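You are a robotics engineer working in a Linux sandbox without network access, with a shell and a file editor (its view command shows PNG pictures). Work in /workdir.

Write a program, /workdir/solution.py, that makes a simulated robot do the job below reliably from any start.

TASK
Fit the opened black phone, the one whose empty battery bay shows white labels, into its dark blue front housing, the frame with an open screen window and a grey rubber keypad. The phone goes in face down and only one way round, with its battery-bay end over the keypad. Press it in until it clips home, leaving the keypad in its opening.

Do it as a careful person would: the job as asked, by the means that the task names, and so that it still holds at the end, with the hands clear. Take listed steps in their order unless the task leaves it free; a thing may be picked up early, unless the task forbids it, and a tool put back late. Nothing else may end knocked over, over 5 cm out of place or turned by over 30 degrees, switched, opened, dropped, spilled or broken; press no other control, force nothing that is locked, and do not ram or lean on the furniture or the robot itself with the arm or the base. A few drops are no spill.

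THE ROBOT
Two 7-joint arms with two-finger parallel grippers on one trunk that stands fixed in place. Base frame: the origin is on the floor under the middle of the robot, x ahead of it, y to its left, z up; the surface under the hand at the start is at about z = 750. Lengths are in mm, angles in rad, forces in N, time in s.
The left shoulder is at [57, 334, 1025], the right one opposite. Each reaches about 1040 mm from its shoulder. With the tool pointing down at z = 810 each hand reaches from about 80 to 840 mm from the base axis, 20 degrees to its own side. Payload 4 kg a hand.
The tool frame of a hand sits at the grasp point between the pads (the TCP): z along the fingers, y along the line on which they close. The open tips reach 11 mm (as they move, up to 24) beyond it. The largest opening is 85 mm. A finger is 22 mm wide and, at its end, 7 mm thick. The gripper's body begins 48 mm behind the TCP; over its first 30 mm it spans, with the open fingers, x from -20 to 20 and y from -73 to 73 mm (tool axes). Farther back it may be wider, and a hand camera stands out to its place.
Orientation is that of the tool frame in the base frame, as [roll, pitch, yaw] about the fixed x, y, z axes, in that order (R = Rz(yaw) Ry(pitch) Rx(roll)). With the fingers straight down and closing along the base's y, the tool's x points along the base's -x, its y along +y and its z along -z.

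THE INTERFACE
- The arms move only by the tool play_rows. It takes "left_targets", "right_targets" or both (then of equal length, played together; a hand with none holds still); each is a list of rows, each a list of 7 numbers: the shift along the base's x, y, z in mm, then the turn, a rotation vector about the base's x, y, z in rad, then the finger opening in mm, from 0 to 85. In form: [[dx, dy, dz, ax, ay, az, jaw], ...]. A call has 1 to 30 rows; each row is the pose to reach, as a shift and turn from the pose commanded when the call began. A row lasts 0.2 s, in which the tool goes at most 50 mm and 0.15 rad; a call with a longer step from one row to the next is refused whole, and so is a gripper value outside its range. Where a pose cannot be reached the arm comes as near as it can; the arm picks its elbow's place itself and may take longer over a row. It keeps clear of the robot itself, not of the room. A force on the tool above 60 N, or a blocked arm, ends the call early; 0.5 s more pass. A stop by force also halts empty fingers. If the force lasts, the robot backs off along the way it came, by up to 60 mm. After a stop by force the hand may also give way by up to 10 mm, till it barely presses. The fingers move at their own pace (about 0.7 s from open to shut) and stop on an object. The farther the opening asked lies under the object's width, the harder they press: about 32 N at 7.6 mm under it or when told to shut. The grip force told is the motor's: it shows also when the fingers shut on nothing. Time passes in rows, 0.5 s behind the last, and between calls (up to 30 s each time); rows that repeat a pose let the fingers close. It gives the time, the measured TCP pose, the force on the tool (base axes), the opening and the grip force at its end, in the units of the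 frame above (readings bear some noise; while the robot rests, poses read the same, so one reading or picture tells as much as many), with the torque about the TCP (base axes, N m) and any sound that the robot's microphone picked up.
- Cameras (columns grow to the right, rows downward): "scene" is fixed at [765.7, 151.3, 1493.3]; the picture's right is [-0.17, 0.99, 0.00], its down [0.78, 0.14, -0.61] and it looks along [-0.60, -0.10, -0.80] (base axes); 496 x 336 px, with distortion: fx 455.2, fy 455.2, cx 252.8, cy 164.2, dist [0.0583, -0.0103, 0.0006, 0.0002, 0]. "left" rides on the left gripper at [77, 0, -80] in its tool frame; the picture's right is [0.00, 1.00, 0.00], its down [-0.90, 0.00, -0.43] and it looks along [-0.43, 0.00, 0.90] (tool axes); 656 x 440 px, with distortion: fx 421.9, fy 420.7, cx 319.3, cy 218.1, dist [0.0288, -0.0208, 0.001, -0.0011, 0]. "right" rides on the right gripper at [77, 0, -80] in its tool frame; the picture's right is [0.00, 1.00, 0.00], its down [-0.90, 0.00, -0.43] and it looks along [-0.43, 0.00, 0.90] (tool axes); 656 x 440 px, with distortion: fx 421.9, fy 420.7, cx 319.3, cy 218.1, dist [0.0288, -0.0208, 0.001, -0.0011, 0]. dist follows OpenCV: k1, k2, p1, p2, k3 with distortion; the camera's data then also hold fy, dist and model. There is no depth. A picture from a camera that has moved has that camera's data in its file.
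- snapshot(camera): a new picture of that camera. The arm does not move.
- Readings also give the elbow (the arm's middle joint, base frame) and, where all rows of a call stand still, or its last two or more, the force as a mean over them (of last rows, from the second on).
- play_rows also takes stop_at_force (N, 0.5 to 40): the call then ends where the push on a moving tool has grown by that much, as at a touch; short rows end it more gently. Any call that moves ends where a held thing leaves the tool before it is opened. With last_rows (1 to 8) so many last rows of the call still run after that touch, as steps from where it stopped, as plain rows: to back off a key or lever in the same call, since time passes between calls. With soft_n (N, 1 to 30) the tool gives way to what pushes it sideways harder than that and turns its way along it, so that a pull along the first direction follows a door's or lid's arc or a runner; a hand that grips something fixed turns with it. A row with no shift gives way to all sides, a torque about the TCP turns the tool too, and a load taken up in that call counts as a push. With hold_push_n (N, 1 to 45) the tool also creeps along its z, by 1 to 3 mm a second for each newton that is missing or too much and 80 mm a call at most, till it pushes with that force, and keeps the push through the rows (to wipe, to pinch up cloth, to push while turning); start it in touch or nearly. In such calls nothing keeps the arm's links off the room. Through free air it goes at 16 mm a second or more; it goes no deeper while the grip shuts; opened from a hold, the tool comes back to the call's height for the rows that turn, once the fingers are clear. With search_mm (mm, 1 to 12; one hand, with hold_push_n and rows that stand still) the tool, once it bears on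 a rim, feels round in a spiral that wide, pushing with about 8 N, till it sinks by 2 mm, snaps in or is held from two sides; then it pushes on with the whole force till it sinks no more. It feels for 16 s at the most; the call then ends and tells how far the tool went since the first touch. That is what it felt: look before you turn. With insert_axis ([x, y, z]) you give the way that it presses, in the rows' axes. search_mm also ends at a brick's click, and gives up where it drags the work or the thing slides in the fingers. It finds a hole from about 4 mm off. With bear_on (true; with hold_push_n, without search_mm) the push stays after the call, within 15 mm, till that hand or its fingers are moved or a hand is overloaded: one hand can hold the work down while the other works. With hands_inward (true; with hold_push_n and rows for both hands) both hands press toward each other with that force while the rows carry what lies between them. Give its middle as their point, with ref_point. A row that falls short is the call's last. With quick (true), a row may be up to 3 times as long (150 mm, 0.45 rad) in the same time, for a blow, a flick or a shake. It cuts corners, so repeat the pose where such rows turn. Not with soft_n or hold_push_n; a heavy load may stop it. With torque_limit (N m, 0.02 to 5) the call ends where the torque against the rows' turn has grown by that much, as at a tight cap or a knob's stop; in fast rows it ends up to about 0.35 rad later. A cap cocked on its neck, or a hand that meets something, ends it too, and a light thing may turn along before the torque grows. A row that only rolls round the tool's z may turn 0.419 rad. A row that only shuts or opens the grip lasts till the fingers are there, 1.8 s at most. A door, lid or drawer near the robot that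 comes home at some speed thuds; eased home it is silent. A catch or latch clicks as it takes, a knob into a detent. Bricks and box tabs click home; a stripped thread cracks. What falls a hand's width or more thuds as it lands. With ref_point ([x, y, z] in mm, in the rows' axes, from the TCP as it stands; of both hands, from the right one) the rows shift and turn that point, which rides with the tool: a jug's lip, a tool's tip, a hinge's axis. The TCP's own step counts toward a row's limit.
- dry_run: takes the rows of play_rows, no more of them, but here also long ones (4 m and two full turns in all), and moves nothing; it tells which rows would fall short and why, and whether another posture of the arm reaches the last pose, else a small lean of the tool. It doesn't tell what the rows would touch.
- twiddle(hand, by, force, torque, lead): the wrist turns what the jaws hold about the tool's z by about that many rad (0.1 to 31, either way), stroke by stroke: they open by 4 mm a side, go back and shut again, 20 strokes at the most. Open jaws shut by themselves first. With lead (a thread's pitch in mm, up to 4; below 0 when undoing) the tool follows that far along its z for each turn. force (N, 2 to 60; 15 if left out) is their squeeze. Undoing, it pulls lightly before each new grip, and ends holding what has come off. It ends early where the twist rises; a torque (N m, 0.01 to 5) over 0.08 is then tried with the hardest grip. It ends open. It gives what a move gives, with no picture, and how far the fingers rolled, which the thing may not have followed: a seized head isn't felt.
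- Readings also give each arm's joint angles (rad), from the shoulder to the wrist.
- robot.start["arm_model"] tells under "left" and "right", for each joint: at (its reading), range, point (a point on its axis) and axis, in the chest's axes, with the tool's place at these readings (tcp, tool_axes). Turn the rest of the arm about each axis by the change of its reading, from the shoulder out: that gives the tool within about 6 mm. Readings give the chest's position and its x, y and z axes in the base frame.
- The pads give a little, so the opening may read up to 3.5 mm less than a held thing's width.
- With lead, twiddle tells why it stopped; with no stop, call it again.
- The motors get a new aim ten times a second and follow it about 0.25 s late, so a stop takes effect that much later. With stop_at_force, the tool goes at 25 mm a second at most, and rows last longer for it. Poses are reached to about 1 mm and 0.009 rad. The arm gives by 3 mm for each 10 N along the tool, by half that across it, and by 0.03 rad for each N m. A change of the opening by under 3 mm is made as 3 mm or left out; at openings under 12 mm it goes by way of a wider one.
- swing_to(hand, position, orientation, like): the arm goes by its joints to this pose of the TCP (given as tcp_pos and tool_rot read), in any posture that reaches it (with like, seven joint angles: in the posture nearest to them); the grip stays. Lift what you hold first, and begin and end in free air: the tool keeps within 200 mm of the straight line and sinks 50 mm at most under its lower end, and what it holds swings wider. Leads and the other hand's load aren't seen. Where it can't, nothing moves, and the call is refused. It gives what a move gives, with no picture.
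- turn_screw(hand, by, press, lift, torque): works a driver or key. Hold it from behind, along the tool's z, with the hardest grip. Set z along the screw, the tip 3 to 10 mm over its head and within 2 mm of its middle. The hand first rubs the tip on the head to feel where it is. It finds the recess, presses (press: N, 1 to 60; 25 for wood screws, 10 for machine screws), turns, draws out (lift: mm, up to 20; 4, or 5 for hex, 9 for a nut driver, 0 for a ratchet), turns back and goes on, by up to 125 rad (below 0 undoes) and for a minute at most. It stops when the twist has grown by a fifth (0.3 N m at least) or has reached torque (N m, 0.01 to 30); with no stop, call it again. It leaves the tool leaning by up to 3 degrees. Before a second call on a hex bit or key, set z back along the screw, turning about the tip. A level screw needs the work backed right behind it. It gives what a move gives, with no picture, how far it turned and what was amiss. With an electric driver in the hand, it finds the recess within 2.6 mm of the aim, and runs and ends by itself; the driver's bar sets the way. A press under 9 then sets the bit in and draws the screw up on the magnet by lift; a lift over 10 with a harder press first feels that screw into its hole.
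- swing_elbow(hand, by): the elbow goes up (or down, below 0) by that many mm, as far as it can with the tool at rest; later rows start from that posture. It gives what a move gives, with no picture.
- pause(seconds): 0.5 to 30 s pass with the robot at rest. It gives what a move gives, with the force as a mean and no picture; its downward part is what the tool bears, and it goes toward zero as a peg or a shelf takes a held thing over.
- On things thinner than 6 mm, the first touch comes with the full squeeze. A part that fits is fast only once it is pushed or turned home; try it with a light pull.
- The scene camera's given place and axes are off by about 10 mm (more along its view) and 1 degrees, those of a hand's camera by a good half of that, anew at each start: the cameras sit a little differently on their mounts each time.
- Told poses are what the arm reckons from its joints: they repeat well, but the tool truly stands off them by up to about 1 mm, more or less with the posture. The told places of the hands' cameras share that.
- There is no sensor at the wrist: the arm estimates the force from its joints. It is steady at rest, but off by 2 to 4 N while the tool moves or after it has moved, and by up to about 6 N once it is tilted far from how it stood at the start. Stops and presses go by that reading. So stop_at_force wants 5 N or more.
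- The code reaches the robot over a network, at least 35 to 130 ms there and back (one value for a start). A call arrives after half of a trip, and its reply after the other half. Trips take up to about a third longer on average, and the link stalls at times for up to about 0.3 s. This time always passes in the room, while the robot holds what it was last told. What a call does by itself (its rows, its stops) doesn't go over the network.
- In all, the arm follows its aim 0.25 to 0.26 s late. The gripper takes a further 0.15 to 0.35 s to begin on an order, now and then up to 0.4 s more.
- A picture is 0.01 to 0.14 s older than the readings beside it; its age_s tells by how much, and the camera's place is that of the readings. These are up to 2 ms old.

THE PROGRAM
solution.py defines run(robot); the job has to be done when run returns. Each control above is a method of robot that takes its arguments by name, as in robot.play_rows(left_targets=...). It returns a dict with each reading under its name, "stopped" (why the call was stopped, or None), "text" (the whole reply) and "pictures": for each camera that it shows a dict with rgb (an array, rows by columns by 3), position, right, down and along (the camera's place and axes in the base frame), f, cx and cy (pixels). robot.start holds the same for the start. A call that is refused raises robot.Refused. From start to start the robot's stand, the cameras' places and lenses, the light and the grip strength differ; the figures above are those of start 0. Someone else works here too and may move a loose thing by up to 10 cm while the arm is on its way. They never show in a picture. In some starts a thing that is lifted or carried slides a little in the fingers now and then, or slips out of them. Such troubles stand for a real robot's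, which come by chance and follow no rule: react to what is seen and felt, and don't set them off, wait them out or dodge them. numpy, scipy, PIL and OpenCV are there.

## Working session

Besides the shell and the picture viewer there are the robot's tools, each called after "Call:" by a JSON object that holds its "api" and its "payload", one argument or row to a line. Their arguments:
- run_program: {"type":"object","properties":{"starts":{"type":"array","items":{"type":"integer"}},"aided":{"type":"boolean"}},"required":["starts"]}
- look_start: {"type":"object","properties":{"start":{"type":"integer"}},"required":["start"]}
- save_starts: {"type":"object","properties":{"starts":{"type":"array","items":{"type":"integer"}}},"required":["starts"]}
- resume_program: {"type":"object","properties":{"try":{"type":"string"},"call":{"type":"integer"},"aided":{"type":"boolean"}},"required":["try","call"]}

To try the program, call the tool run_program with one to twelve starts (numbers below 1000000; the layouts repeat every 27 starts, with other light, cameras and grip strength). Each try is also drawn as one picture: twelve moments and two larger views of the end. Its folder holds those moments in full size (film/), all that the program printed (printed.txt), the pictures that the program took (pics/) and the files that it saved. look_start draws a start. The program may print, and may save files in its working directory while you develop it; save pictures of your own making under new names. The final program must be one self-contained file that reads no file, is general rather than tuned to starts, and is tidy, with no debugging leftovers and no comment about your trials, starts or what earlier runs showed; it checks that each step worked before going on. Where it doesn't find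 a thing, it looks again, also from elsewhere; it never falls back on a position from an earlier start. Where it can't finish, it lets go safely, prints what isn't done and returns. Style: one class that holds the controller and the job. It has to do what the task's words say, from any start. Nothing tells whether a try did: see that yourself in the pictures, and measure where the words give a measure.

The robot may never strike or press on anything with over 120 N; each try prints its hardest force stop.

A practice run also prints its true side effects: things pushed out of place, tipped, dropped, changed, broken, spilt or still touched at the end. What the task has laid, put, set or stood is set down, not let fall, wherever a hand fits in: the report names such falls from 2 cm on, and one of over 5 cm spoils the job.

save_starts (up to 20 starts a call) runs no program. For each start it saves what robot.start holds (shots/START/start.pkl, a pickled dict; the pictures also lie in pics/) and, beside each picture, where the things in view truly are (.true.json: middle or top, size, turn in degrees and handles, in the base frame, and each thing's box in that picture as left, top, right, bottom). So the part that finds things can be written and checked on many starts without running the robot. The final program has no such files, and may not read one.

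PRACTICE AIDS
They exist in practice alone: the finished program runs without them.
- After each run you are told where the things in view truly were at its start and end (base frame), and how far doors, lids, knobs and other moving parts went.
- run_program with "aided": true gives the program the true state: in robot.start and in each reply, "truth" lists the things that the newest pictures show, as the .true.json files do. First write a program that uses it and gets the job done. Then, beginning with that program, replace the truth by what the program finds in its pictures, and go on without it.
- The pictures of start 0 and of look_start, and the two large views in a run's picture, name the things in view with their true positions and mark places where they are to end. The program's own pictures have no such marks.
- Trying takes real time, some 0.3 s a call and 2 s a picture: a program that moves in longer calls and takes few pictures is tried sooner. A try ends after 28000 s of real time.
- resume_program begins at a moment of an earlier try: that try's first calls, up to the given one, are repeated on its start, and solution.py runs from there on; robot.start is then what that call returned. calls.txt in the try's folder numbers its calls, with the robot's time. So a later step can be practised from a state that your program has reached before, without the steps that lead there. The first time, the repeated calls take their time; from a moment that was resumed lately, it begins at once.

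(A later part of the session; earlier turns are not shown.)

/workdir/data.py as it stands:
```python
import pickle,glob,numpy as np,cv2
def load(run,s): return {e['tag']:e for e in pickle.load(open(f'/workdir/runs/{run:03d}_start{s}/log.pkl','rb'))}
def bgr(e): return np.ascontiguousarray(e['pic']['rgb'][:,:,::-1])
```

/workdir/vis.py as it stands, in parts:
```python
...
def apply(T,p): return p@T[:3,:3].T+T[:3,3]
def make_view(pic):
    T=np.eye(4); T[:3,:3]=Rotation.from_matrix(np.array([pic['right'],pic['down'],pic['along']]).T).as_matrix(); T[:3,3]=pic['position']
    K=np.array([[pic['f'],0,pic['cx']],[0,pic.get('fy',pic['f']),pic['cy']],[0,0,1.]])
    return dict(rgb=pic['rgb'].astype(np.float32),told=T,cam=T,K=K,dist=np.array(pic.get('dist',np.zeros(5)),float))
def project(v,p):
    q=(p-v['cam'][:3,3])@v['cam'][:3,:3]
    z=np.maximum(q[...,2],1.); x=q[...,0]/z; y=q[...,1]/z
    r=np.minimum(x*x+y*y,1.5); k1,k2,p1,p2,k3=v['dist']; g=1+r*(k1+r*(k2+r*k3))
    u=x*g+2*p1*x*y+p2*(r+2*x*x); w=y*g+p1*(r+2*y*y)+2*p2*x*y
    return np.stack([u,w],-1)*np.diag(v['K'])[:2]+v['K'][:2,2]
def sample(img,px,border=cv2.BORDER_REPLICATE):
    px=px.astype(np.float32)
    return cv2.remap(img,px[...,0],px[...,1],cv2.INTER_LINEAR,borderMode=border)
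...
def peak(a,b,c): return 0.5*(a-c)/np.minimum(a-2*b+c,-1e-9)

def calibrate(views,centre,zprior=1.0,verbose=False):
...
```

Call:
{"api": "run_program", "payload": {
  "starts": [1,6,8,16,5],
  "aided": true
}}

```text
start 1: the program ran to its end; ended at 96 s after 96 calls; force stops 0; side effects: none; picture: runs/010_start1/film.png
truly, at the start (base frame, mm): phone front housing middle [410.0, 40.0, 754.0], turned 90.0 degrees; hot air station plug middle [510.0, 250.0, 783.0], turned 90.0 degrees; grey phone battery middle [545.0, 100.0, 753.0], turned 172.0 degrees; hot air heat knob middle [469.0, -352.0, 808.0], turned to -0.0 degrees (shut -120.0, open 120.0); hot air station middle [545.0, -366.0, 817.0], turned -90.0 degrees; blue phone battery middle [605.0, 75.0, 753.0], turned -160.0 degrees; hot air station flex middle [513.0, 18.0, 757.0]; hot air switch middle [474.0, -395.0, 807.0], turned to 12.0 degrees (shut 12.0, open -12.0); hot air handpiece middle [584.0, -288.0, 795.0], turned -180.0 degrees; cream socket adaptor middle [739.0, 133.0, 841.0], turned 80.0 degrees; rubber keypad middle [441.0, 40.0, 751.0], turned 90.0 degrees; parts tray middle [550.0, -5.0, 759.0], turned 92.0 degrees; charging hub plug middle [510.0, 347.0, 783.0], turned 90.0 degrees; yellow screwdriver middle [513.0, -128.0, 756.0], turned 87.0 degrees; red screwdriver middle [536.0, -138.0, 756.0], turned 98.0 degrees; steel power unit middle [730.0, 211.0, 786.0], turned 107.0 degrees
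truly, at the end (base frame, mm): phone front housing middle [410.0, 40.0, 754.0], turned 90.0 degrees; rubber keypad middle [441.0, 40.0, 751.0], turned 90.0 degrees; hot air station flex middle [513.0, 18.0, 757.0]; opened keypad phone middle [410.0, -99.0, 756.0], turned 90.0 degrees; parts tray middle [550.0, -5.0, 759.0], turned 92.0 degrees; grey phone battery middle [545.0, 100.0, 753.0], turned 172.0 degrees; blue phone battery middle [605.0, 75.0, 753.0], turned -160.0 degrees; yellow screwdriver middle [513.0, -128.0, 756.0], turned 87.0 degrees; hot air station plug middle [510.0, 250.0, 783.0], turned 90.0 degrees; charging hub plug middle [510.0, 347.0, 783.0], turned 90.0 degrees; board brush middle [625.0, -120.0, 758.0], turned 94.0 degrees; flux jar middle [698.0, -22.0, 762.0], turned -100.0 degrees; board shield middle [695.0, -130.0, 752.0], turned 93.0 degrees; cream socket adaptor middle [739.0, 133.0, 841.0], turned 80.0 degrees; cracked phone shell middle [702.0, -165.0, 753.0], turned 91.0 degrees; steel power unit middle [730.0, 211.0, 786.0], turned 107.0 degrees
truly, parts that move: hot air heat knob turns from -120 (shut) to 120 (open) degrees: -0 at the start, -0 to -0 on the way, -0 at the end; hot air switch turns from 12 (shut) to -12 (open) degrees: 12 at the start, 12 to 12 on the way, 12 at the end
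survey t=7.0 [('H', ([410.0, 40.0, 754.0], 90.0, 0)), ('K', ([441.0, 40.0, 751.0], 90.0, 0)), ('P', ([410.0, -100.0, 756.0], 90.0, 1))]
go [410. -30. 765.] -> [410.1, -29.9, 771.6] [3.14, -0.002, 3.14] F [0.3, 0.0, 0.8] w 47.2 0.8 stopped in row 10 (right hand): the force on the tool changed by as mu [] None
TOUCH [410.3, -29.7, 771.6] [0.6, 0.3, 0.2]
lift t=88.3 [('P', ([410.0, -99.0, 756.0], 90.0, 1))]
go [410. -25. 796.] -> [409.7, -98.3, 796.0] [3.142, 0.002, -3.14] F [-0.1, 0.4, -0.9] w 37.2 0.0 stopped in row 1 (right hand): the held thing left the tool; the comma [] None

start 6: the program ran to its end; ended at 211 s after 253 calls; force stops 0; side effects: none; picture: runs/010_start6/film.png
truly, at the start (base frame, mm): phone front housing middle [410.0, 140.0, 754.0], turned 90.0 degrees; hot air station plug middle [510.0, 350.0, 783.0], turned 90.0 degrees; hot air heat knob middle [469.0, -252.0, 808.0], turned to -0.0 degrees (shut -120.0, open 120.0); hot air station middle [545.0, -266.0, 817.0], turned -90.0 degrees; charging hub plug middle [510.0, 447.0, 783.0], turned 90.0 degrees; yellow screwdriver middle [513.0, -28.0, 756.0], turned 87.0 degrees; hot air switch middle [474.0, -295.0, 807.0], turned to 12.0 degrees (shut 12.0, open -12.0); hot air handpiece middle [584.0, -188.0, 795.0], turned -180.0 degrees; red screwdriver middle [536.0, -38.0, 756.0], turned 98.0 degrees; opened keypad phone middle [410.0, 0.0, 756.0], turned 90.0 degrees; grey phone battery middle [545.0, 200.0, 753.0], turned 172.0 degrees; hot air cradle middle [593.0, -188.0, 780.0], turned 90.0 degrees; rubber keypad middle [441.0, 140.0, 751.0], turned 90.0 degrees; hot air station flex middle [513.0, 118.0, 757.0]; board brush middle [625.0, -20.0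, 758.0], turned 94.0 degrees; blue phone battery middle [605.0, 175.0, 753.0], turned -160.0 degrees
truly, at the end (base frame, mm): phone front housing middle [411.0, 139.0, 754.0], turned 90.0 degrees; opened keypad phone middle [411.0, 138.0, 758.0], turned 90.0 degrees; rubber keypad middle [442.0, 139.0, 751.0], turned 90.0 degrees; hot air station flex middle [513.0, 118.0, 757.0]; parts tray middle [550.0, 95.0, 759.0], turned 92.0 degrees; grey phone battery middle [545.0, 200.0, 753.0], turned 172.0 degrees; blue phone battery middle [605.0, 175.0, 753.0], turned -160.0 degrees; yellow screwdriver middle [513.0, -28.0, 756.0], turned 87.0 degrees; hot air station plug middle [510.0, 350.0, 783.0], turned 90.0 degrees; red screwdriver middle [536.0, -38.0, 756.0], turned 98.0 degrees; charging hub plug middle [510.0, 447.0, 783.0], turned 90.0 degrees; board brush middle [625.0, -20.0, 758.0], turned 94.0 degrees; black phone charger middle [510.0, 544.0, 792.0], turned 90.0 degrees; board shield middle [695.0, -30.0, 752.0], turned 93.0 degrees; cream socket adaptor middle [739.0, 233.0, 841.0], turned 80.0 degrees; cracked phone shell middle [702.0, -65.0, 753.0], turned 91.0 degrees
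truly, parts that move: hot air heat knob turns from -120 (shut) to 120 (open) degrees: -0 at the start, -0 to -0 on the way, -0 at the end; hot air switch turns from 12 (shut) to -12 (open) degrees: 12 at the start, 12 to 12 on the way, 12 at the end
survey t=4.5 [('H', ([410.0, 140.0, 754.0], 90.0, 0)), ('P', ([410.0, 0.0, 756.0], 90.0, 1)), ('K', ([441.0, 140.0, 751.0], 90.0, 0))]
go [410.  70. 765.] -> [409.9, 70.4, 771.4] [3.138, 0.0, 3.141] F [1.3, 1.3, 2.2] w 47.3 0.3 stopped in row 10 (right hand): the force on the tool changed by as mu [] None
TOUCH [409.9, 70.4, 771.4] [1.1, 1.1, 1.6]
grip t=87.8 [('P', ([410.0, -1.0, 756.0], 90.0, 1))]
lift t=89.9 [('P', ([410.0, -1.0, 773.0], 90.0, 1))]
beside t=92.3 [('P', ([410.0, 74.0, 773.0], 90.0, 1))]
over t=94.8 [('P', ([411.0, 139.0, 773.0], 90.0, 1))]
after t=211.2 [('H', ([411.0, 139.0, 754.0], 90.0, 0)), ('P', ([411.0, 138.0, 758.0], 90.0, 1)), ('K', ([442.0, 139.0, 751.0], 90.0, 0))]

start 8: the program ran to its end; ended at 150 s after 169 calls; force stops 0; side effects: none; picture: runs/010_start8/film.png
truly, at the start (base frame, mm): phone front housing middle [410.0, 90.0, 754.0], turned 90.0 degrees; hot air station middle [545.0, -316.0, 817.0], turned -90.0 degrees; hot air heat knob middle [469.0, -302.0, 808.0], turned to -0.0 degrees (shut -120.0, open 120.0); hot air handpiece middle [584.0, -238.0, 795.0], turned -180.0 degrees; hot air switch middle [474.0, -345.0, 807.0], turned to 12.0 degrees (shut 12.0, open -12.0); red screwdriver middle [536.0, -88.0, 756.0], turned 98.0 degrees; hot air cradle middle [593.0, -238.0, 780.0], turned 90.0 degrees; yellow screwdriver middle [513.0, -78.0, 756.0], turned 87.0 degrees; hot air station plug middle [510.0, 300.0, 783.0], turned 90.0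 degrees; grey phone battery middle [545.0, 150.0, 753.0], turned 172.0 degrees; hot air station flex middle [513.0, 68.0, 757.0]; board brush middle [625.0, -70.0, 758.0], turned 94.0 degrees; blue phone battery middle [605.0, 125.0, 753.0], turned -160.0 degrees; rubber keypad middle [441.0, 90.0, 751.0], turned 90.0 degrees; opened keypad phone middle [410.0, -50.0, 756.0], turned 90.0 degrees; cream socket adaptor middle [739.0, 183.0, 841.0], turned 80.0 degrees
truly, at the end (base frame, mm): phone front housing middle [410.0, 96.0, 754.0], turned 90.0 degrees; opened keypad phone middle [411.0, 97.0, 760.0], turned 90.0 degrees; rubber keypad middle [441.0, 96.0, 751.0], turned 90.0 degrees; hot air station flex middle [513.0, 68.0, 757.0]; parts tray middle [550.0, 45.0, 759.0], turned 92.0 degrees; grey phone battery middle [545.0, 150.0, 753.0], turned 172.0 degrees; blue phone battery middle [605.0, 125.0, 753.0], turned -160.0 degrees; yellow screwdriver middle [513.0, -78.0, 756.0], turned 87.0 degrees; hot air station plug middle [510.0, 300.0, 783.0], turned 90.0 degrees; red screwdriver middle [536.0, -88.0, 756.0], turned 98.0 degrees; charging hub plug middle [510.0, 397.0, 783.0], turned 90.0 degrees; board brush middle [625.0, -70.0, 758.0], turned 94.0 degrees; green flux lid middle [698.0, 28.0, 771.0], turned -100.0 degrees; board shield middle [695.0, -80.0, 752.0], turned 93.0 degrees; cream socket adaptor middle [739.0, 183.0, 841.0], turned 80.0 degrees; cracked phone shell middle [702.0, -115.0, 753.0], turned 91.0 degrees
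truly, parts that move: hot air heat knob turns from -120 (shut) to 120 (open) degrees: -0 at the start, -0 to -0 on the way, -0 at the end; hot air switch turns from 12 (shut) to -12 (open) degrees: 12 at the start, 12 to 12 on the way, 12 at the end
survey t=6.7 [('H', ([410.0, 90.0, 754.0], 90.0, 0)), ('P', ([410.0, -50.0, 756.0], 90.0, 1)), ('K', ([441.0, 90.0, 751.0], 90.0, 0))]
go [410.  20. 765.] -> [410.2, 20.0, 771.5] [3.14, 0.0, -3.142] F [0.0, -1.4, 0.8] w 47.2 0.4 stopped in row 10 (right hand): the force on the tool changed by as mu [] None
TOUCH [410.4, 19.9, 771.5] [0.2, -1.4, 0.4]
grip t=86.5 [('P', ([410.0, -51.0, 756.0], 90.0, 1))]
lift t=88.6 [('P', ([410.0, -51.0, 773.0], 90.0, 1))]
beside t=91.0 [('P', ([410.0, 24.0, 773.0], 90.0, 1))]
over t=93.5 [('P', ([410.0, 89.0, 773.0], 90.0, 1))]
go [410.7  90.6 788. ] -> [410.4, 90.3, 788.2] [-3.14, 0.0, 3.14] F [-0.6, -1.6, 1.9] w 37.3 0.3 stopped in row 2 (right hand): the held thing left the tool; the comma [] None
after t=150.4 [('H', ([410.0, 96.0, 754.0], 90.0, 0)), ('P', ([411.0, 97.0, 760.0], 90.0, 3)), ('K', ([441.0, 96.0, 751.0], 90.0, 0))]

start 16: the program ran to its end; ended at 227 s after 253 calls; force stops 0; side effects: none; picture: runs/010_start16/film.png
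truly, at the start (base frame, mm): phone front housing middle [410.0, 90.0, 754.0], turned 90.0 degrees; hot air station plug middle [510.0, 300.0, 783.0], turned 90.0 degrees; grey phone battery middle [545.0, 150.0, 753.0], turned 172.0 degrees; hot air heat knob middle [469.0, -302.0, 808.0], turned to -0.0 degrees (shut -120.0, open 120.0); yellow screwdriver middle [513.0, -78.0, 756.0], turned 87.0 degrees; cream socket adaptor middle [739.0, 183.0, 841.0], turned 80.0 degrees; hot air station flex middle [513.0, 68.0, 757.0]; blue phone battery middle [605.0, 125.0, 753.0], turned -160.0 degrees; opened keypad phone middle [410.0, -50.0, 756.0], turned 90.0 degrees; rubber keypad middle [441.0, 90.0, 751.0], turned 90.0 degrees; red screwdriver middle [536.0, -88.0, 756.0], turned 98.0 degrees; hot air station middle [545.0, -316.0, 817.0], turned -90.0 degrees; charging hub plug middle [510.0, 397.0, 783.0], turned 90.0 degrees; hot air handpiece middle [584.0, -238.0, 795.0], turned -180.0 degrees; parts tray middle [550.0, 45.0, 759.0], turned 92.0 degrees; hot air switch middle [474.0, -345.0, 807.0], turned to 12.0 degrees (shut 12.0, open -12.0)
truly, at the end (base frame, mm): phone front housing middle [407.0, 91.0, 754.0], turned 90.0 degrees; opened keypad phone middle [407.0, 91.0, 758.0], turned 90.0 degrees; rubber keypad middle [438.0, 91.0, 751.0], turned 90.0 degrees; hot air station flex middle [513.0, 68.0, 757.0]; parts tray middle [550.0, 45.0, 759.0], turned 92.0 degrees; grey phone battery middle [545.0, 150.0, 753.0], turned 172.0 degrees; blue phone battery middle [605.0, 125.0, 753.0], turned -160.0 degrees; yellow screwdriver middle [513.0, -78.0, 756.0], turned 87.0 degrees; hot air station plug middle [510.0, 300.0, 783.0], turned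 90.0 degrees; red screwdriver middle [536.0, -88.0, 756.0], turned 98.0 degrees; charging hub plug middle [510.0, 397.0, 783.0], turned 90.0 degrees; board brush middle [625.0, -70.0, 758.0], turned 94.0 degrees; green flux lid middle [698.0, 28.0, 771.0], turned -100.0 degrees; flux jar middle [698.0, 28.0, 762.0], turned -100.0 degrees; board shield middle [695.0, -80.0, 752.0], turned 93.0 degrees; cream socket adaptor middle [739.0, 183.0, 841.0], turned 80.0 degrees
truly, parts that move: hot air heat knob turns from -120 (shut) to 120 (open) degrees: -0 at the start, -0 to -0 on the way, -0 at the end; hot air switch turns from 12 (shut) to -12 (open) degrees: 12 at the start, 12 to 12 on the way, 12 at the end
survey t=5.8 [('H', ([410.0, 90.0, 754.0], 90.0, 0)), ('P', ([410.0, -50.0, 756.0], 90.0, 1)), ('K', ([441.0, 90.0, 751.0], 90.0, 0))]
go [410.  20. 765.] -> [409.9, 20.4, 771.4] [-3.138, 0.001, -3.14] F [-0.3, 0.5, 1.6] w 47.4 0.0 stopped in row 10 (right hand): the force on the tool changed by as mu [] None
TOUCH [409.4, 20.0, 771.5] [-0.7, 0.2, -0.1]
lift t=93.3 [('P', ([410.0, -51.0, 773.0], 90.0, 1))]
beside t=96.0 [('P', ([410.0, 25.0, 773.0], 90.0, 1))]
over t=98.7 [('P', ([410.0, 89.0, 773.0], 90.0, 1))]
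after t=226.4 [('H', ([407.0, 91.0, 754.0], 90.0, 0)), ('P', ([407.0, 91.0, 758.0], 90.0, 1)), ('K', ([438.0, 91.0, 751.0], 90.0, 0))]

start 5: the program ran to its end; ended at 209 s after 253 calls; force stops 0; side effects: none; picture: runs/010_start5/film.png
truly, at the start (base frame, mm): phone front housing middle [410.0, 90.0, 754.0], turned 90.0 degrees; hot air station plug middle [510.0, 300.0, 783.0], turned 90.0 degrees; hot air station middle [545.0, -316.0, 817.0], turned -90.0 degrees; hot air handpiece middle [584.0, -238.0, 795.0], turned -180.0 degrees; hot air heat knob middle [469.0, -302.0, 808.0], turned to -0.0 degrees (shut -120.0, open 120.0); red screwdriver middle [536.0, -88.0, 756.0], turned 98.0 degrees; yellow screwdriver middle [513.0, -78.0, 756.0], turned 87.0 degrees; hot air switch middle [474.0, -345.0, 807.0], turned to 12.0 degrees (shut 12.0, open -12.0); charging hub plug middle [510.0, 397.0, 783.0], turned 90.0 degrees; hot air cradle middle [593.0, -238.0, 780.0], turned 90.0 degrees; grey phone battery middle [545.0, 150.0, 753.0], turned 172.0 degrees; board brush middle [625.0, -70.0, 758.0], turned 94.0 degrees; rubber keypad middle [441.0, 90.0, 751.0], turned 90.0 degrees; opened keypad phone middle [410.0, -50.0, 756.0], turned 90.0 degrees; blue phone battery middle [605.0, 125.0, 753.0], turned -160.0 degrees; hot air station flex middle [513.0, 68.0, 757.0]
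truly, at the end (base frame, mm): phone front housing middle [410.0, 92.0, 754.0], turned 90.0 degrees; opened keypad phone middle [410.0, 91.0, 758.0], turned 90.0 degrees; rubber keypad middle [441.0, 92.0, 751.0], turned 90.0 degrees; hot air station flex middle [513.0, 68.0, 757.0]; parts tray middle [550.0, 45.0, 759.0], turned 92.0 degrees; grey phone battery middle [545.0, 150.0, 753.0], turned 172.0 degrees; blue phone battery middle [605.0, 125.0, 753.0], turned -160.0 degrees; yellow screwdriver middle [513.0, -78.0, 756.0], turned 87.0 degrees; hot air station plug middle [510.0, 300.0, 783.0], turned 90.0 degrees; black phone charger middle [510.0, 494.0, 792.0], turned 90.0 degrees; charging hub plug middle [510.0, 397.0, 783.0], turned 90.0 degrees; board brush middle [625.0, -70.0, 758.0], turned 94.0 degrees; green flux lid middle [698.0, 28.0, 771.0], turned -100.0 degrees; board shield middle [695.0, -80.0, 752.0], turned 93.0 degrees; cream socket adaptor middle [739.0, 183.0, 841.0], turned 80.0 degrees; cracked phone shell middle [702.0, -115.0, 753.0], turned 91.0 degrees
truly, parts that move: hot air heat knob turns from -120 (shut) to 120 (open) degrees: -0 at the start, -0 to -0 on the way, -0 at the end; hot air switch turns from 12 (shut) to -12 (open) degrees: 12 at the start, 12 to 12 on the way, 12 at the end
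survey t=5.5 [('H', ([410.0, 90.0, 754.0], 90.0, 0)), ('P', ([410.0, -50.0, 756.0], 90.0, 1)), ('K', ([441.0, 90.0, 751.0], 90.0, 0))]
go [410.  20. 765.] -> [410.6, 20.0, 771.3] [3.138, -0.002, -3.14] F [0.9, 1.1, 1.5] w 47.2 0.3 stopped in row 10 (right hand): the force on the tool changed by as mu [] None
TOUCH [410.5, 20.0, 771.3] [1.0, 0.8, 0.8]
lift t=87.4 [('P', ([410.0, -50.0, 774.0], 90.0, 1))]
beside t=89.9 [('P', ([410.0, 24.0, 773.0], 90.0, 1))]
over t=92.5 [('P', ([410.0, 89.0, 774.0], 90.0, 1))]
after t=208.7 [('P', ([410.0, 91.0, 758.0], 90.0, 1)), ('K', ([441.0, 92.0, 751.0], 90.0, 0))]
```

```bash
cd /workdir; cat > edges.py <<'E'
from vis import *
def outline(x0,x1,y0,y1,radius,rings,sign=1,pick=1,counts=None):
    """rings: (z, inset)"""
    pts=[];nrm=[]
    cx=[x1-radius,x0+radius,x0+radius,x1-radius]; cy=[y1-radius,y1-radius,y0+radius,y0+radius]
    for k in range(4):
        a=np.array([cx[k-1],cy[k-1]]); b=np.array([cx[k],cy[k]]); n=np.array([np.cos(k*np.pi/2),np.sin(k*np.pi/2)])
        m=counts[k%2]
        for t in (np.arange(m)+1)/(m+1): pts.append(a+t*(b-a)+radius*n); nrm.append(n)
        if radius>0:
            for t in (np.arange(counts[2])+.5)/counts[2]:
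                n=np.array([np.cos((k+t)*np.pi/2),np.sin((k+t)*np.pi/2)]); pts.append(b+radius*n); nrm.append(n)
    pts=np.array(pts); nrm=np.array(nrm)
    rings=list(rings)+[rings[-1]]*(5-len(rings))
    P=np.stack([np.c_[pts-d*nrm,np.full(len(pts),z)] for z,d in rings],1)
    return dict(P=P,N=np.c_[nrm,np.zeros(len(pts))],sign=np.full(len(pts),sign),pick=np.full(len(pts),pick))
def join(parts):
    m={k:np.concatenate([p[k] for p in parts]) for k in parts[0]}
    m['part']=np.concatenate([np.full(len(p['P']),i) for i,p in enumerate(parts)]); return m
PH=dict(hx=57,hy=23.5,r=7,h1=7.5,h2=9.5,in2=0.5,bx0=-4.5,bx1=49.5,by=17.3,d=5,sx0=4.5,sx1=21.5,sy0=1.4,sy1=15,ds=4.7,lx0=25,lx1=46,ly=15)
def phone(q):
    return join([outline(-q['hx'],q['hx'],-q['hy'],q['hy'],q['r'],[(0,0),(-q['h1'],0),(-q['h2'],q['in2'])],counts=(16,44,6)),
        outline(q['sx0'],q['sx1'],q['sy0'],q['sy1'],0,[(-q['ds'],0)],-1,counts=(5,7)),
        outline(q['sx0'],q['sx1'],-q['sy1'],-q['sy0'],0,[(-q['ds'],0)],-1,counts=(5,7)),
        outline(q['lx0'],q['lx1'],-q['ly'],q['ly'],0,[(-q['d'],0)],-1,counts=(12,8)),
        outline(q['bx0'],q['bx1'],-q['by'],q['by'],0,[(0,0)],1,counts=(14,22))])
HO=dict(hx=59.5,hy=26,r=9.5,z0=0.3,in0=1,z1=2,z2=6,z3=6.8,in3=0.5,wx0=-38.5,wx1=-7.5,wy=12.2,wz0=0.3,wz1=2.5,wi=0,kx0=8,kx1=54,ky=21,kz=2.5)
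def housing(q):
    return join([outline(-q['hx'],q['hx'],-q['hy'],q['hy'],q['r'],[(q['z0'],q['in0']),(q['z1'],0),(q['z2'],0),(q['z3'],q['in3'])],counts=(16,44,7)),
        outline(q['wx0'],q['wx1'],-q['wy'],q['wy'],0,[(q['wz0'],q['wi']),(q['wz1'],0)],-1,-1,counts=(10,13)),
        outline(q['kx0'],q['kx1'],-q['ky'],q['ky'],0,[(q['kz'],0)],-1,counts=(8,10))])
def proj_edges(v,m,T):
    px=project(v,apply(T,m['P']))
    t=project(v,apply(T,m['P'][:,0]+np.cross(m['N'],[0,0,.2])))-px[:,0]
    n=t[:,::-1]*[1,-1]; n/=np.linalg.norm(n,axis=1,keepdims=True)
    k=((px*n[:,None]).sum(2)*m['pick'][:,None]).argmax(1)
    i=np.arange(len(k))
    return m['P'][i,k],px[i,k],n
def find_edges(img,px,n,sign,reach):
    s=np.arange(-reach-1.5,reach+1.6,.5); t=n[:,::-1]*[1,-1]
    prof=sum(sample(img,(px+k*t)[:,None]+s[None,:,None]*n[:,None]) for k in (-1.5,-.5,.5,1.5))/4
    g=(prof[:,4:]+prof[:,3:-1]-prof[:,1:-3]-prof[:,:-4])*sign[:,None]/2; s=s[2:-2]
    j=g[:,1:-1].argmax(1)+1; i=np.arange(len(j))
    a,b,c=g[i,j-1],g[i,j],g[i,j+1]
    ok=(b>=a)&(b>=c)
    return s[j]+.5*np.clip(peak(a,b,c),-1,1), b*ok
def finger_mask(v,tool,jaw):
    m=np.zeros(v['rgb'].shape[:2],np.uint8)
    tip=reach_of(jaw)
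    for side in (-1,1):
        for box in (((-12,12),(jaw/2-.7,jaw/2+9),(tip-38,tip+2)),((-9,9),(jaw/2+4,jaw/2+19),(tip-45,tip-14)),((-21,21),(max(jaw/2-12,0),jaw/2+32),(tip-70,tip-38))):
            p=np.array([[x,side*y,z] for x in box[0] for y in box[1] for z in box[2]])
            cv2.fillConvexPoly(m,cv2.convexHull(np.round(project(v,apply(tool,p))).astype(np.int32)),1)
    return m
def reach_of(jaw): return np.sqrt(57.2**2-(jaw/2-4.9)**2)-32.4
def tool_of(r,h='right'):
    T=np.eye(4); T[:3,:3]=Rotation.from_euler('xyz',r[h+'_tool_rot']).as_matrix(); T[:3,3]=r[h+'_tcp_pos']; return T
def in_bay(v,T,P,q):
    c=apply(np.linalg.inv(T),v['cam'][:3,3]); top=P+(c-P)*(-P[:,2:]/(c[2]-P[:,2:]))
    return (top[:,0]>q['bx0']+.8)&(top[:,0]<q['bx1']-.8)&(abs(top[:,1])<q['by']-.8)
def draw(v,px,n,off,good,seen,k=2):
    im=cv2.resize(v['rgb'].astype(np.uint8)[:,:,::-1],None,fx=k,fy=k,interpolation=cv2.INTER_CUBIC)
    cs,_=cv2.findContours(cv2.resize(v['mask'],None,fx=k,fy=k,interpolation=0),cv2.RETR_LIST,cv2.CHAIN_APPROX_SIMPLE); cv2.drawContours(im,cs,-1,(255,255,0),1)
    for p,g,s in zip(px,good,seen):
        if s: cv2.circle(im,tuple(np.round(((p+.5)*k-.5)*16).astype(int)),20,(0,255,0) if g else (0,0,255),-1,cv2.LINE_AA,4)
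    return im
E
cat > t5.py <<'E'
from data import *; from edges import *; from mont import mont
import pickle
np.set_printoptions(precision=2,suppress=True,linewidth=200)
cal={}
for s in (1,6,8,16,5):
    d=load(10,s); c=(np.array(d['c0']['truth']['P'][0])+d['c0']['truth']['H'][0])/2
    print(s)
    calibrate([make_view(d[t]['pic']) for t in ('c0','c1','c2','c3','c4')],c,100,True)
    cal[s]=calibrate([make_view(d[t]['pic']) for t in ('c0','c1','c2','c3','c4','P0','P1','H0','H2','P5','H6')],c,100,False); print(cal[s][0][:3,3],cal[s][1])
pickle.dump(cal,open('tmp/cal10.pkl','wb'))
print([round(reach_of(j),1) for j in (85,65,47,0)])
E
python3 t5.py
```

```text
1
   [155, 151, 199, 181, 129, 168, 151, 165, 154, 185] [-1.26  1.73  3.37] [0.02 0.57 0.02] -1.18 rms 0.15
   [141, 142, 181, 172, 124, 159, 143, 152, 140, 165] [-1.21  1.73  3.38] [0.02 0.56 0.02] -1.18 rms 0.14
[-0.84  1.37  3.91] 748.919034492664
6
   [163, 159, 206, 189, 131, 180, 156, 175, 159, 194] [-2.21 -2.69  3.35] [0.15 0.12 0.27] -1.43 rms 0.13
   [152, 159, 202, 202, 128, 157, 155, 157, 158, 186] [-2.23 -2.69  3.32] [0.15 0.12 0.26] -1.42 rms 0.11
[-2.55 -2.67  3.92] 748.51345990271
8
   [150, 155, 193, 182, 132, 165, 149, 165, 155, 180] [ 1.76  2.12 10.77] [ 0.2  -0.07 -0.24] -1.37 rms 0.16
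   [128, 130, 175, 162, 111, 148, 136, 140, 131, 161] [ 1.83  2.14 10.72] [ 0.21 -0.08 -0.22] -1.35 rms 0.14
[ 1.16  2.2  10.91] 748.6775488521178
16
   [162, 170, 220, 201, 133, 174, 156, 181, 166, 201] [ 1.42 -0.64 -7.11] [ 0.52 -0.05  0.26] -1.69 rms 0.17
   [171, 174, 234, 220, 142, 188, 165, 187, 174, 213] [ 1.38 -0.65 -7.1 ] [ 0.52 -0.04  0.25] -1.69 rms 0.15
[ 0.74 -1.26 -7.09] 748.3020161912816
5
   [164, 155, 207, 193, 129, 173, 156, 167, 159, 195] [ 6.1   0.94 -7.53] [ 0.01 -0.52  0.21] -2.01 rms 0.17
   [179, 173, 233, 219, 139, 182, 170, 180, 172, 210] [ 6.08  0.94 -7.5 ] [ 0.01 -0.51  0.2 ] -2.0 rms 0.15
[ 6.3   0.47 -7.16] 748.0911611798955
[np.float64(10.7), np.float64(17.7), np.float64(21.7), np.float64(24.6)]
```

```bash
cd /workdir; ls -la; ls runs; cat vis.py; cat edges.py
```

```text
total 80
drwxr-xr-x  7 agent agent 4096 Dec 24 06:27 .
drwxr-xr-x 22 root  root  4096 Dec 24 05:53 ..
-rw-r--r--  1 agent agent 2279 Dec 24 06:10 base.py
-rw-r--r--  1 agent agent  216 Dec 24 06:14 data.py
-rw-r--r--  1 agent agent 4335 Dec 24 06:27 edges.py
-rw-r--r--  1 agent agent  628 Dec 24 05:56 mont.py
drwxr-xr-x  2 agent agent 4096 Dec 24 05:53 pics
drwxr-xr-x 24 agent agent 4096 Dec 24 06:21 runs
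drwxr-xr-x 29 agent agent 4096 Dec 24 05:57 shots
-rw-r--r--  1 agent agent 4241 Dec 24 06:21 solution.py
drwxr-xr-x  3 agent agent 4096 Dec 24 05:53 start0
-rw-r--r--  1 agent agent  333 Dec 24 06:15 t1.py
-rw-r--r--  1 agent agent 1947 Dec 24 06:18 t2.py
-rw-r--r--  1 agent agent  926 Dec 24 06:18 t3.py
-rw-r--r--  1 agent agent  851 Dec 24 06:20 t4.py
-rw-r--r--  1 agent agent  607 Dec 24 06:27 t5.py
drwxr-xr-x  2 agent agent 4096 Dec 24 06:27 tmp
-rw-r--r--  1 agent agent 4058 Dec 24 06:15 vis.py
002_start1
004_start0
005_start0
006_start0
006_start6
007_start6
008_start1
008_start12
008_start16
008_start2
008_start20
008_start3
008_start4
008_start5
008_start8
008_start9
009_start8
010_start1
010_start16
010_start5
010_start6
010_start8
import numpy as np, cv2
from scipy.optimize import least_squares
from scipy.spatial.transform import Rotation

def pose(shift=(0,0,0), turn=(0,0,0)):
    T=np.eye(4); T[:3,:3]=Rotation.from_rotvec(turn).as_matrix(); T[:3,3]=shift; return T
def apply(T,p): return p@T[:3,:3].T+T[:3,3]
def make_view(pic):
    T=np.eye(4); T[:3,:3]=Rotation.from_matrix(np.array([pic['right'],pic['down'],pic['along']]).T).as_matrix(); T[:3,3]=pic['position']
    K=np.array([[pic['f'],0,pic['cx']],[0,pic.get('fy',pic['f']),pic['cy']],[0,0,1.]])
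    return dict(rgb=pic['rgb'].astype(np.float32),told=T,cam=T,K=K,dist=np.array(pic.get('dist',np.zeros(5)),float))
def project(v,p):
    q=(p-v['cam'][:3,3])@v['cam'][:3,:3]
    z=np.maximum(q[...,2],1.); x=q[...,0]/z; y=q[...,1]/z
    r=np.minimum(x*x+y*y,1.5); k1,k2,p1,p2,k3=v['dist']; g=1+r*(k1+r*(k2+r*k3))
    u=x*g+2*p1*x*y+p2*(r+2*x*x); w=y*g+p1*(r+2*y*y)+2*p2*x*y
    return np.stack([u,w],-1)*np.diag(v['K'])[:2]+v['K'][:2,2]
def sample(img,px,border=cv2.BORDER_REPLICATE):
    px=px.astype(np.float32)
    return cv2.remap(img,px[...,0],px[...,1],cv2.INTER_LINEAR,borderMode=border)
def ground(lo,hi,z,cell):
    x,y=np.meshgrid(np.arange(lo[0],hi[0],cell),np.arange(lo[1],hi[1],cell),indexing='ij')
    return np.stack([x,y,np.full_like(x,z)],-1)

def bench_texture(v,grid):
    grey=v['rgb'].mean(2)
    smooth=cv2.medianBlur(grey.astype(np.uint8),15)
    pale=cv2.erode((smooth>0.6*np.percentile(smooth,80)).astype(np.uint8),np.ones((9,9),np.uint8),borderValue=0)
    px=project(v,grid)
    flat=np.log(sample(grey,px)+5)
    return cv2.GaussianBlur(flat,(0,0),0.8)-cv2.GaussianBlur(flat,(0,0),4), sample(pale,px,cv2.BORDER_CONSTANT)>0

def match_patches(a,b,reach,half=14):
    (ia,ma),(ib,mb)=a,b
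    ok=cv2.erode((ma&mb).astype(np.uint8),np.ones((2*half+1,)*2,np.uint8),borderValue=0)
    m=half+reach; out=[]
    for r in range(m,ia.shape[0]-m,half):
        for c in range(m,ia.shape[1]-m,half):
            if not ok[r,c]: continue
            s=cv2.matchTemplate(ib[r-m:r+m+1,c-m:c+m+1],ia[r-half:r+half+1,c-half:c+half+1],cv2.TM_CCOEFF_NORMED)
            i,j=np.unravel_index(s.argmax(),s.shape)
            if s[i,j]>0.7 and 0<i<2*reach and 0<j<2*reach:
                out.append([r,c,r+i-reach+peak(*s[i-1:i+2,j]),c+j-reach+peak(*s[i,j-1:j+2])])
    return np.array(out).reshape(-1,4)
def peak(a,b,c): return 0.5*(a-c)/np.minimum(a-2*b+c,-1e-9)

def calibrate(views,centre,zprior=1.0,verbose=False):
    x=np.zeros(7); cell=0.8
    for reach in (24,4):
        z=750+x[6]; lo=np.array(centre[:2])-[190,190]; grid=ground(lo,lo+[300,380],z,cell)
        for v in views: v['cam']=v['told']@pose(x[:3],x[3:6])
        tex=[bench_texture(v,grid) for v in views]
        pairs=[]
        for i in range(len(views)):
            for j in range(i+1,len(views)):
                m=match_patches(tex[i],tex[j],reach)
                if len(m)<8: continue
                rays=[apply(np.linalg.inv(views[k]['cam']),np.c_[lo+cell*mm,np.full(len(m),z)]) for k,mm in ((i,m[:,:2]),(j,m[:,2:]))]
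                pairs.append((i,j,*rays))
        def hit(k,rays,x):
            T=views[k]['told']@pose(x[:3],x[3:6]); d=rays@T[:3,:3].T
            return T[:2,3]+d[:,:2]*((750+x[6]-T[2,3])/d[:,2:])
        def res(x):
            return np.concatenate([((hit(i,a,x)-hit(j,b,x))/np.sqrt(len(a))).ravel()/0.3 for i,j,a,b in pairs]+[x/[8,8,8,.02,.02,.02,zprior]])
        def raw(x): return np.concatenate([np.linalg.norm(hit(i,a,x)-hit(j,b,x),axis=1) for i,j,a,b in pairs])
        for cut in (None,3,1.5):
            if cut:
                new=[]
                for i,j,a,b in pairs:
                    k=np.linalg.norm(hit(i,a,x)-hit(j,b,x),axis=1)<cut
                    if k.sum()>5: new.append((i,j,a[k],b[k]))
                pairs=new
            x=least_squares(res,x,x_scale=[1,1,1,.005,.005,.005,1]).x
        if verbose: print('  ',[len(p[2]) for p in pairs],np.round(x[:3],2),np.round(np.degrees(x[3:6]),2),round(x[6],2),'rms',np.sqrt((raw(x)**2).mean()).round(2))
    return pose(x[:3],x[3:6]),750+x[6]
from vis import *
def outline(x0,x1,y0,y1,radius,rings,sign=1,pick=1,counts=None):
    """rings: (z, inset)"""
    pts=[];nrm=[]
    cx=[x1-radius,x0+radius,x0+radius,x1-radius]; cy=[y1-radius,y1-radius,y0+radius,y0+radius]
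    for k in range(4):
        a=np.array([cx[k-1],cy[k-1]]); b=np.array([cx[k],cy[k]]); n=np.array([np.cos(k*np.pi/2),np.sin(k*np.pi/2)])
        m=counts[k%2]
        for t in (np.arange(m)+1)/(m+1): pts.append(a+t*(b-a)+radius*n); nrm.append(n)
        if radius>0:
            for t in (np.arange(counts[2])+.5)/counts[2]:
                n=np.array([np.cos((k+t)*np.pi/2),np.sin((k+t)*np.pi/2)]); pts.append(b+radius*n); nrm.append(n)
    pts=np.array(pts); nrm=np.array(nrm)
    rings=list(rings)+[rings[-1]]*(5-len(rings))
    P=np.stack([np.c_[pts-d*nrm,np.full(len(pts),z)] for z,d in rings],1)
    return dict(P=P,N=np.c_[nrm,np.zeros(len(pts))],sign=np.full(len(pts),sign),pick=np.full(len(pts),pick))
def join(parts):
    m={k:np.concatenate([p[k] for p in parts]) for k in parts[0]}
    m['part']=np.concatenate([np.full(len(p['P']),i) for i,p in enumerate(parts)]); return m
PH=dict(hx=57,hy=23.5,r=7,h1=7.5,h2=9.5,in2=0.5,bx0=-4.5,bx1=49.5,by=17.3,d=5,sx0=4.5,sx1=21.5,sy0=1.4,sy1=15,ds=4.7,lx0=25,lx1=46,ly=15)
def phone(q):
    return join([outline(-q['hx'],q['hx'],-q['hy'],q['hy'],q['r'],[(0,0),(-q['h1'],0),(-q['h2'],q['in2'])],counts=(16,44,6)),
        outline(q['sx0'],q['sx1'],q['sy0'],q['sy1'],0,[(-q['ds'],0)],-1,counts=(5,7)),
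        outline(q['sx0'],q['sx1'],-q['sy1'],-q['sy0'],0,[(-q['ds'],0)],-1,counts=(5,7)),
        outline(q['lx0'],q['lx1'],-q['ly'],q['ly'],0,[(-q['d'],0)],-1,counts=(12,8)),
        outline(q['bx0'],q['bx1'],-q['by'],q['by'],0,[(0,0)],1,counts=(14,22))])
HO=dict(hx=59.5,hy=26,r=9.5,z0=0.3,in0=1,z1=2,z2=6,z3=6.8,in3=0.5,wx0=-38.5,wx1=-7.5,wy=12.2,wz0=0.3,wz1=2.5,wi=0,kx0=8,kx1=54,ky=21,kz=2.5)
def housing(q):
    return join([outline(-q['hx'],q['hx'],-q['hy'],q['hy'],q['r'],[(q['z0'],q['in0']),(q['z1'],0),(q['z2'],0),(q['z3'],q['in3'])],counts=(16,44,7)),
        outline(q['wx0'],q['wx1'],-q['wy'],q['wy'],0,[(q['wz0'],q['wi']),(q['wz1'],0)],-1,-1,counts=(10,13)),
        outline(q['kx0'],q['kx1'],-q['ky'],q['ky'],0,[(q['kz'],0)],-1,counts=(8,10))])
def proj_edges(v,m,T):
    px=project(v,apply(T,m['P']))
    t=project(v,apply(T,m['P'][:,0]+np.cross(m['N'],[0,0,.2])))-px[:,0]
    n=t[:,::-1]*[1,-1]; n/=np.linalg.norm(n,axis=1,keepdims=True)
    k=((px*n[:,None]).sum(2)*m['pick'][:,None]).argmax(1)
    i=np.arange(len(k))
    return m['P'][i,k],px[i,k],n
def find_edges(img,px,n,sign,reach):
    s=np.arange(-reach-1.5,reach+1.6,.5); t=n[:,::-1]*[1,-1]
    prof=sum(sample(img,(px+k*t)[:,None]+s[None,:,None]*n[:,None]) for k in (-1.5,-.5,.5,1.5))/4
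    g=(prof[:,4:]+prof[:,3:-1]-prof[:,1:-3]-prof[:,:-4])*sign[:,None]/2; s=s[2:-2]
    j=g[:,1:-1].argmax(1)+1; i=np.arange(len(j))
    a,b,c=g[i,j-1],g[i,j],g[i,j+1]
    ok=(b>=a)&(b>=c)
    return s[j]+.5*np.clip(peak(a,b,c),-1,1), b*ok
def finger_mask(v,tool,jaw):
    m=np.zeros(v['rgb'].shape[:2],np.uint8)
    tip=reach_of(jaw)
    for side in (-1,1):
        for box in (((-12,12),(jaw/2-.7,jaw/2+9),(tip-38,tip+2)),((-9,9),(jaw/2+4,jaw/2+19),(tip-45,tip-14)),((-21,21),(max(jaw/2-12,0),jaw/2+32),(tip-70,tip-38))):
            p=np.array([[x,side*y,z] for x in box[0] for y in box[1] for z in box[2]])
            cv2.fillConvexPoly(m,cv2.convexHull(np.round(project(v,apply(tool,p))).astype(np.int32)),1)
    return m
def reach_of(jaw): return np.sqrt(57.2**2-(jaw/2-4.9)**2)-32.4
def tool_of(r,h='right'):
    T=np.eye(4); T[:3,:3]=Rotation.from_euler('xyz',r[h+'_tool_rot']).as_matrix(); T[:3,3]=r[h+'_tcp_pos']; return T
def in_bay(v,T,P,q):
    c=apply(np.linalg.inv(T),v['cam'][:3,3]); top=P+(c-P)*(-P[:,2:]/(c[2]-P[:,2:]))
    return (top[:,0]>q['bx0']+.8)&(top[:,0]<q['bx1']-.8)&(abs(top[:,1])<q['by']-.8)
def draw(v,px,n,off,good,seen,k=2):
    im=cv2.resize(v['rgb'].astype(np.uint8)[:,:,::-1],None,fx=k,fy=k,interpolation=cv2.INTER_CUBIC)
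    cs,_=cv2.findContours(cv2.resize(v['mask'],None,fx=k,fy=k,interpolation=0),cv2.RETR_LIST,cv2.CHAIN_APPROX_SIMPLE); cv2.drawContours(im,cs,-1,(255,255,0),1)
    for p,g,s in zip(px,good,seen):
        if s: cv2.circle(im,tuple(np.round(((p+.5)*k-.5)*16).astype(int)),20,(0,255,0) if g else (0,0,255),-1,cv2.LINE_AA,4)
    return im
```

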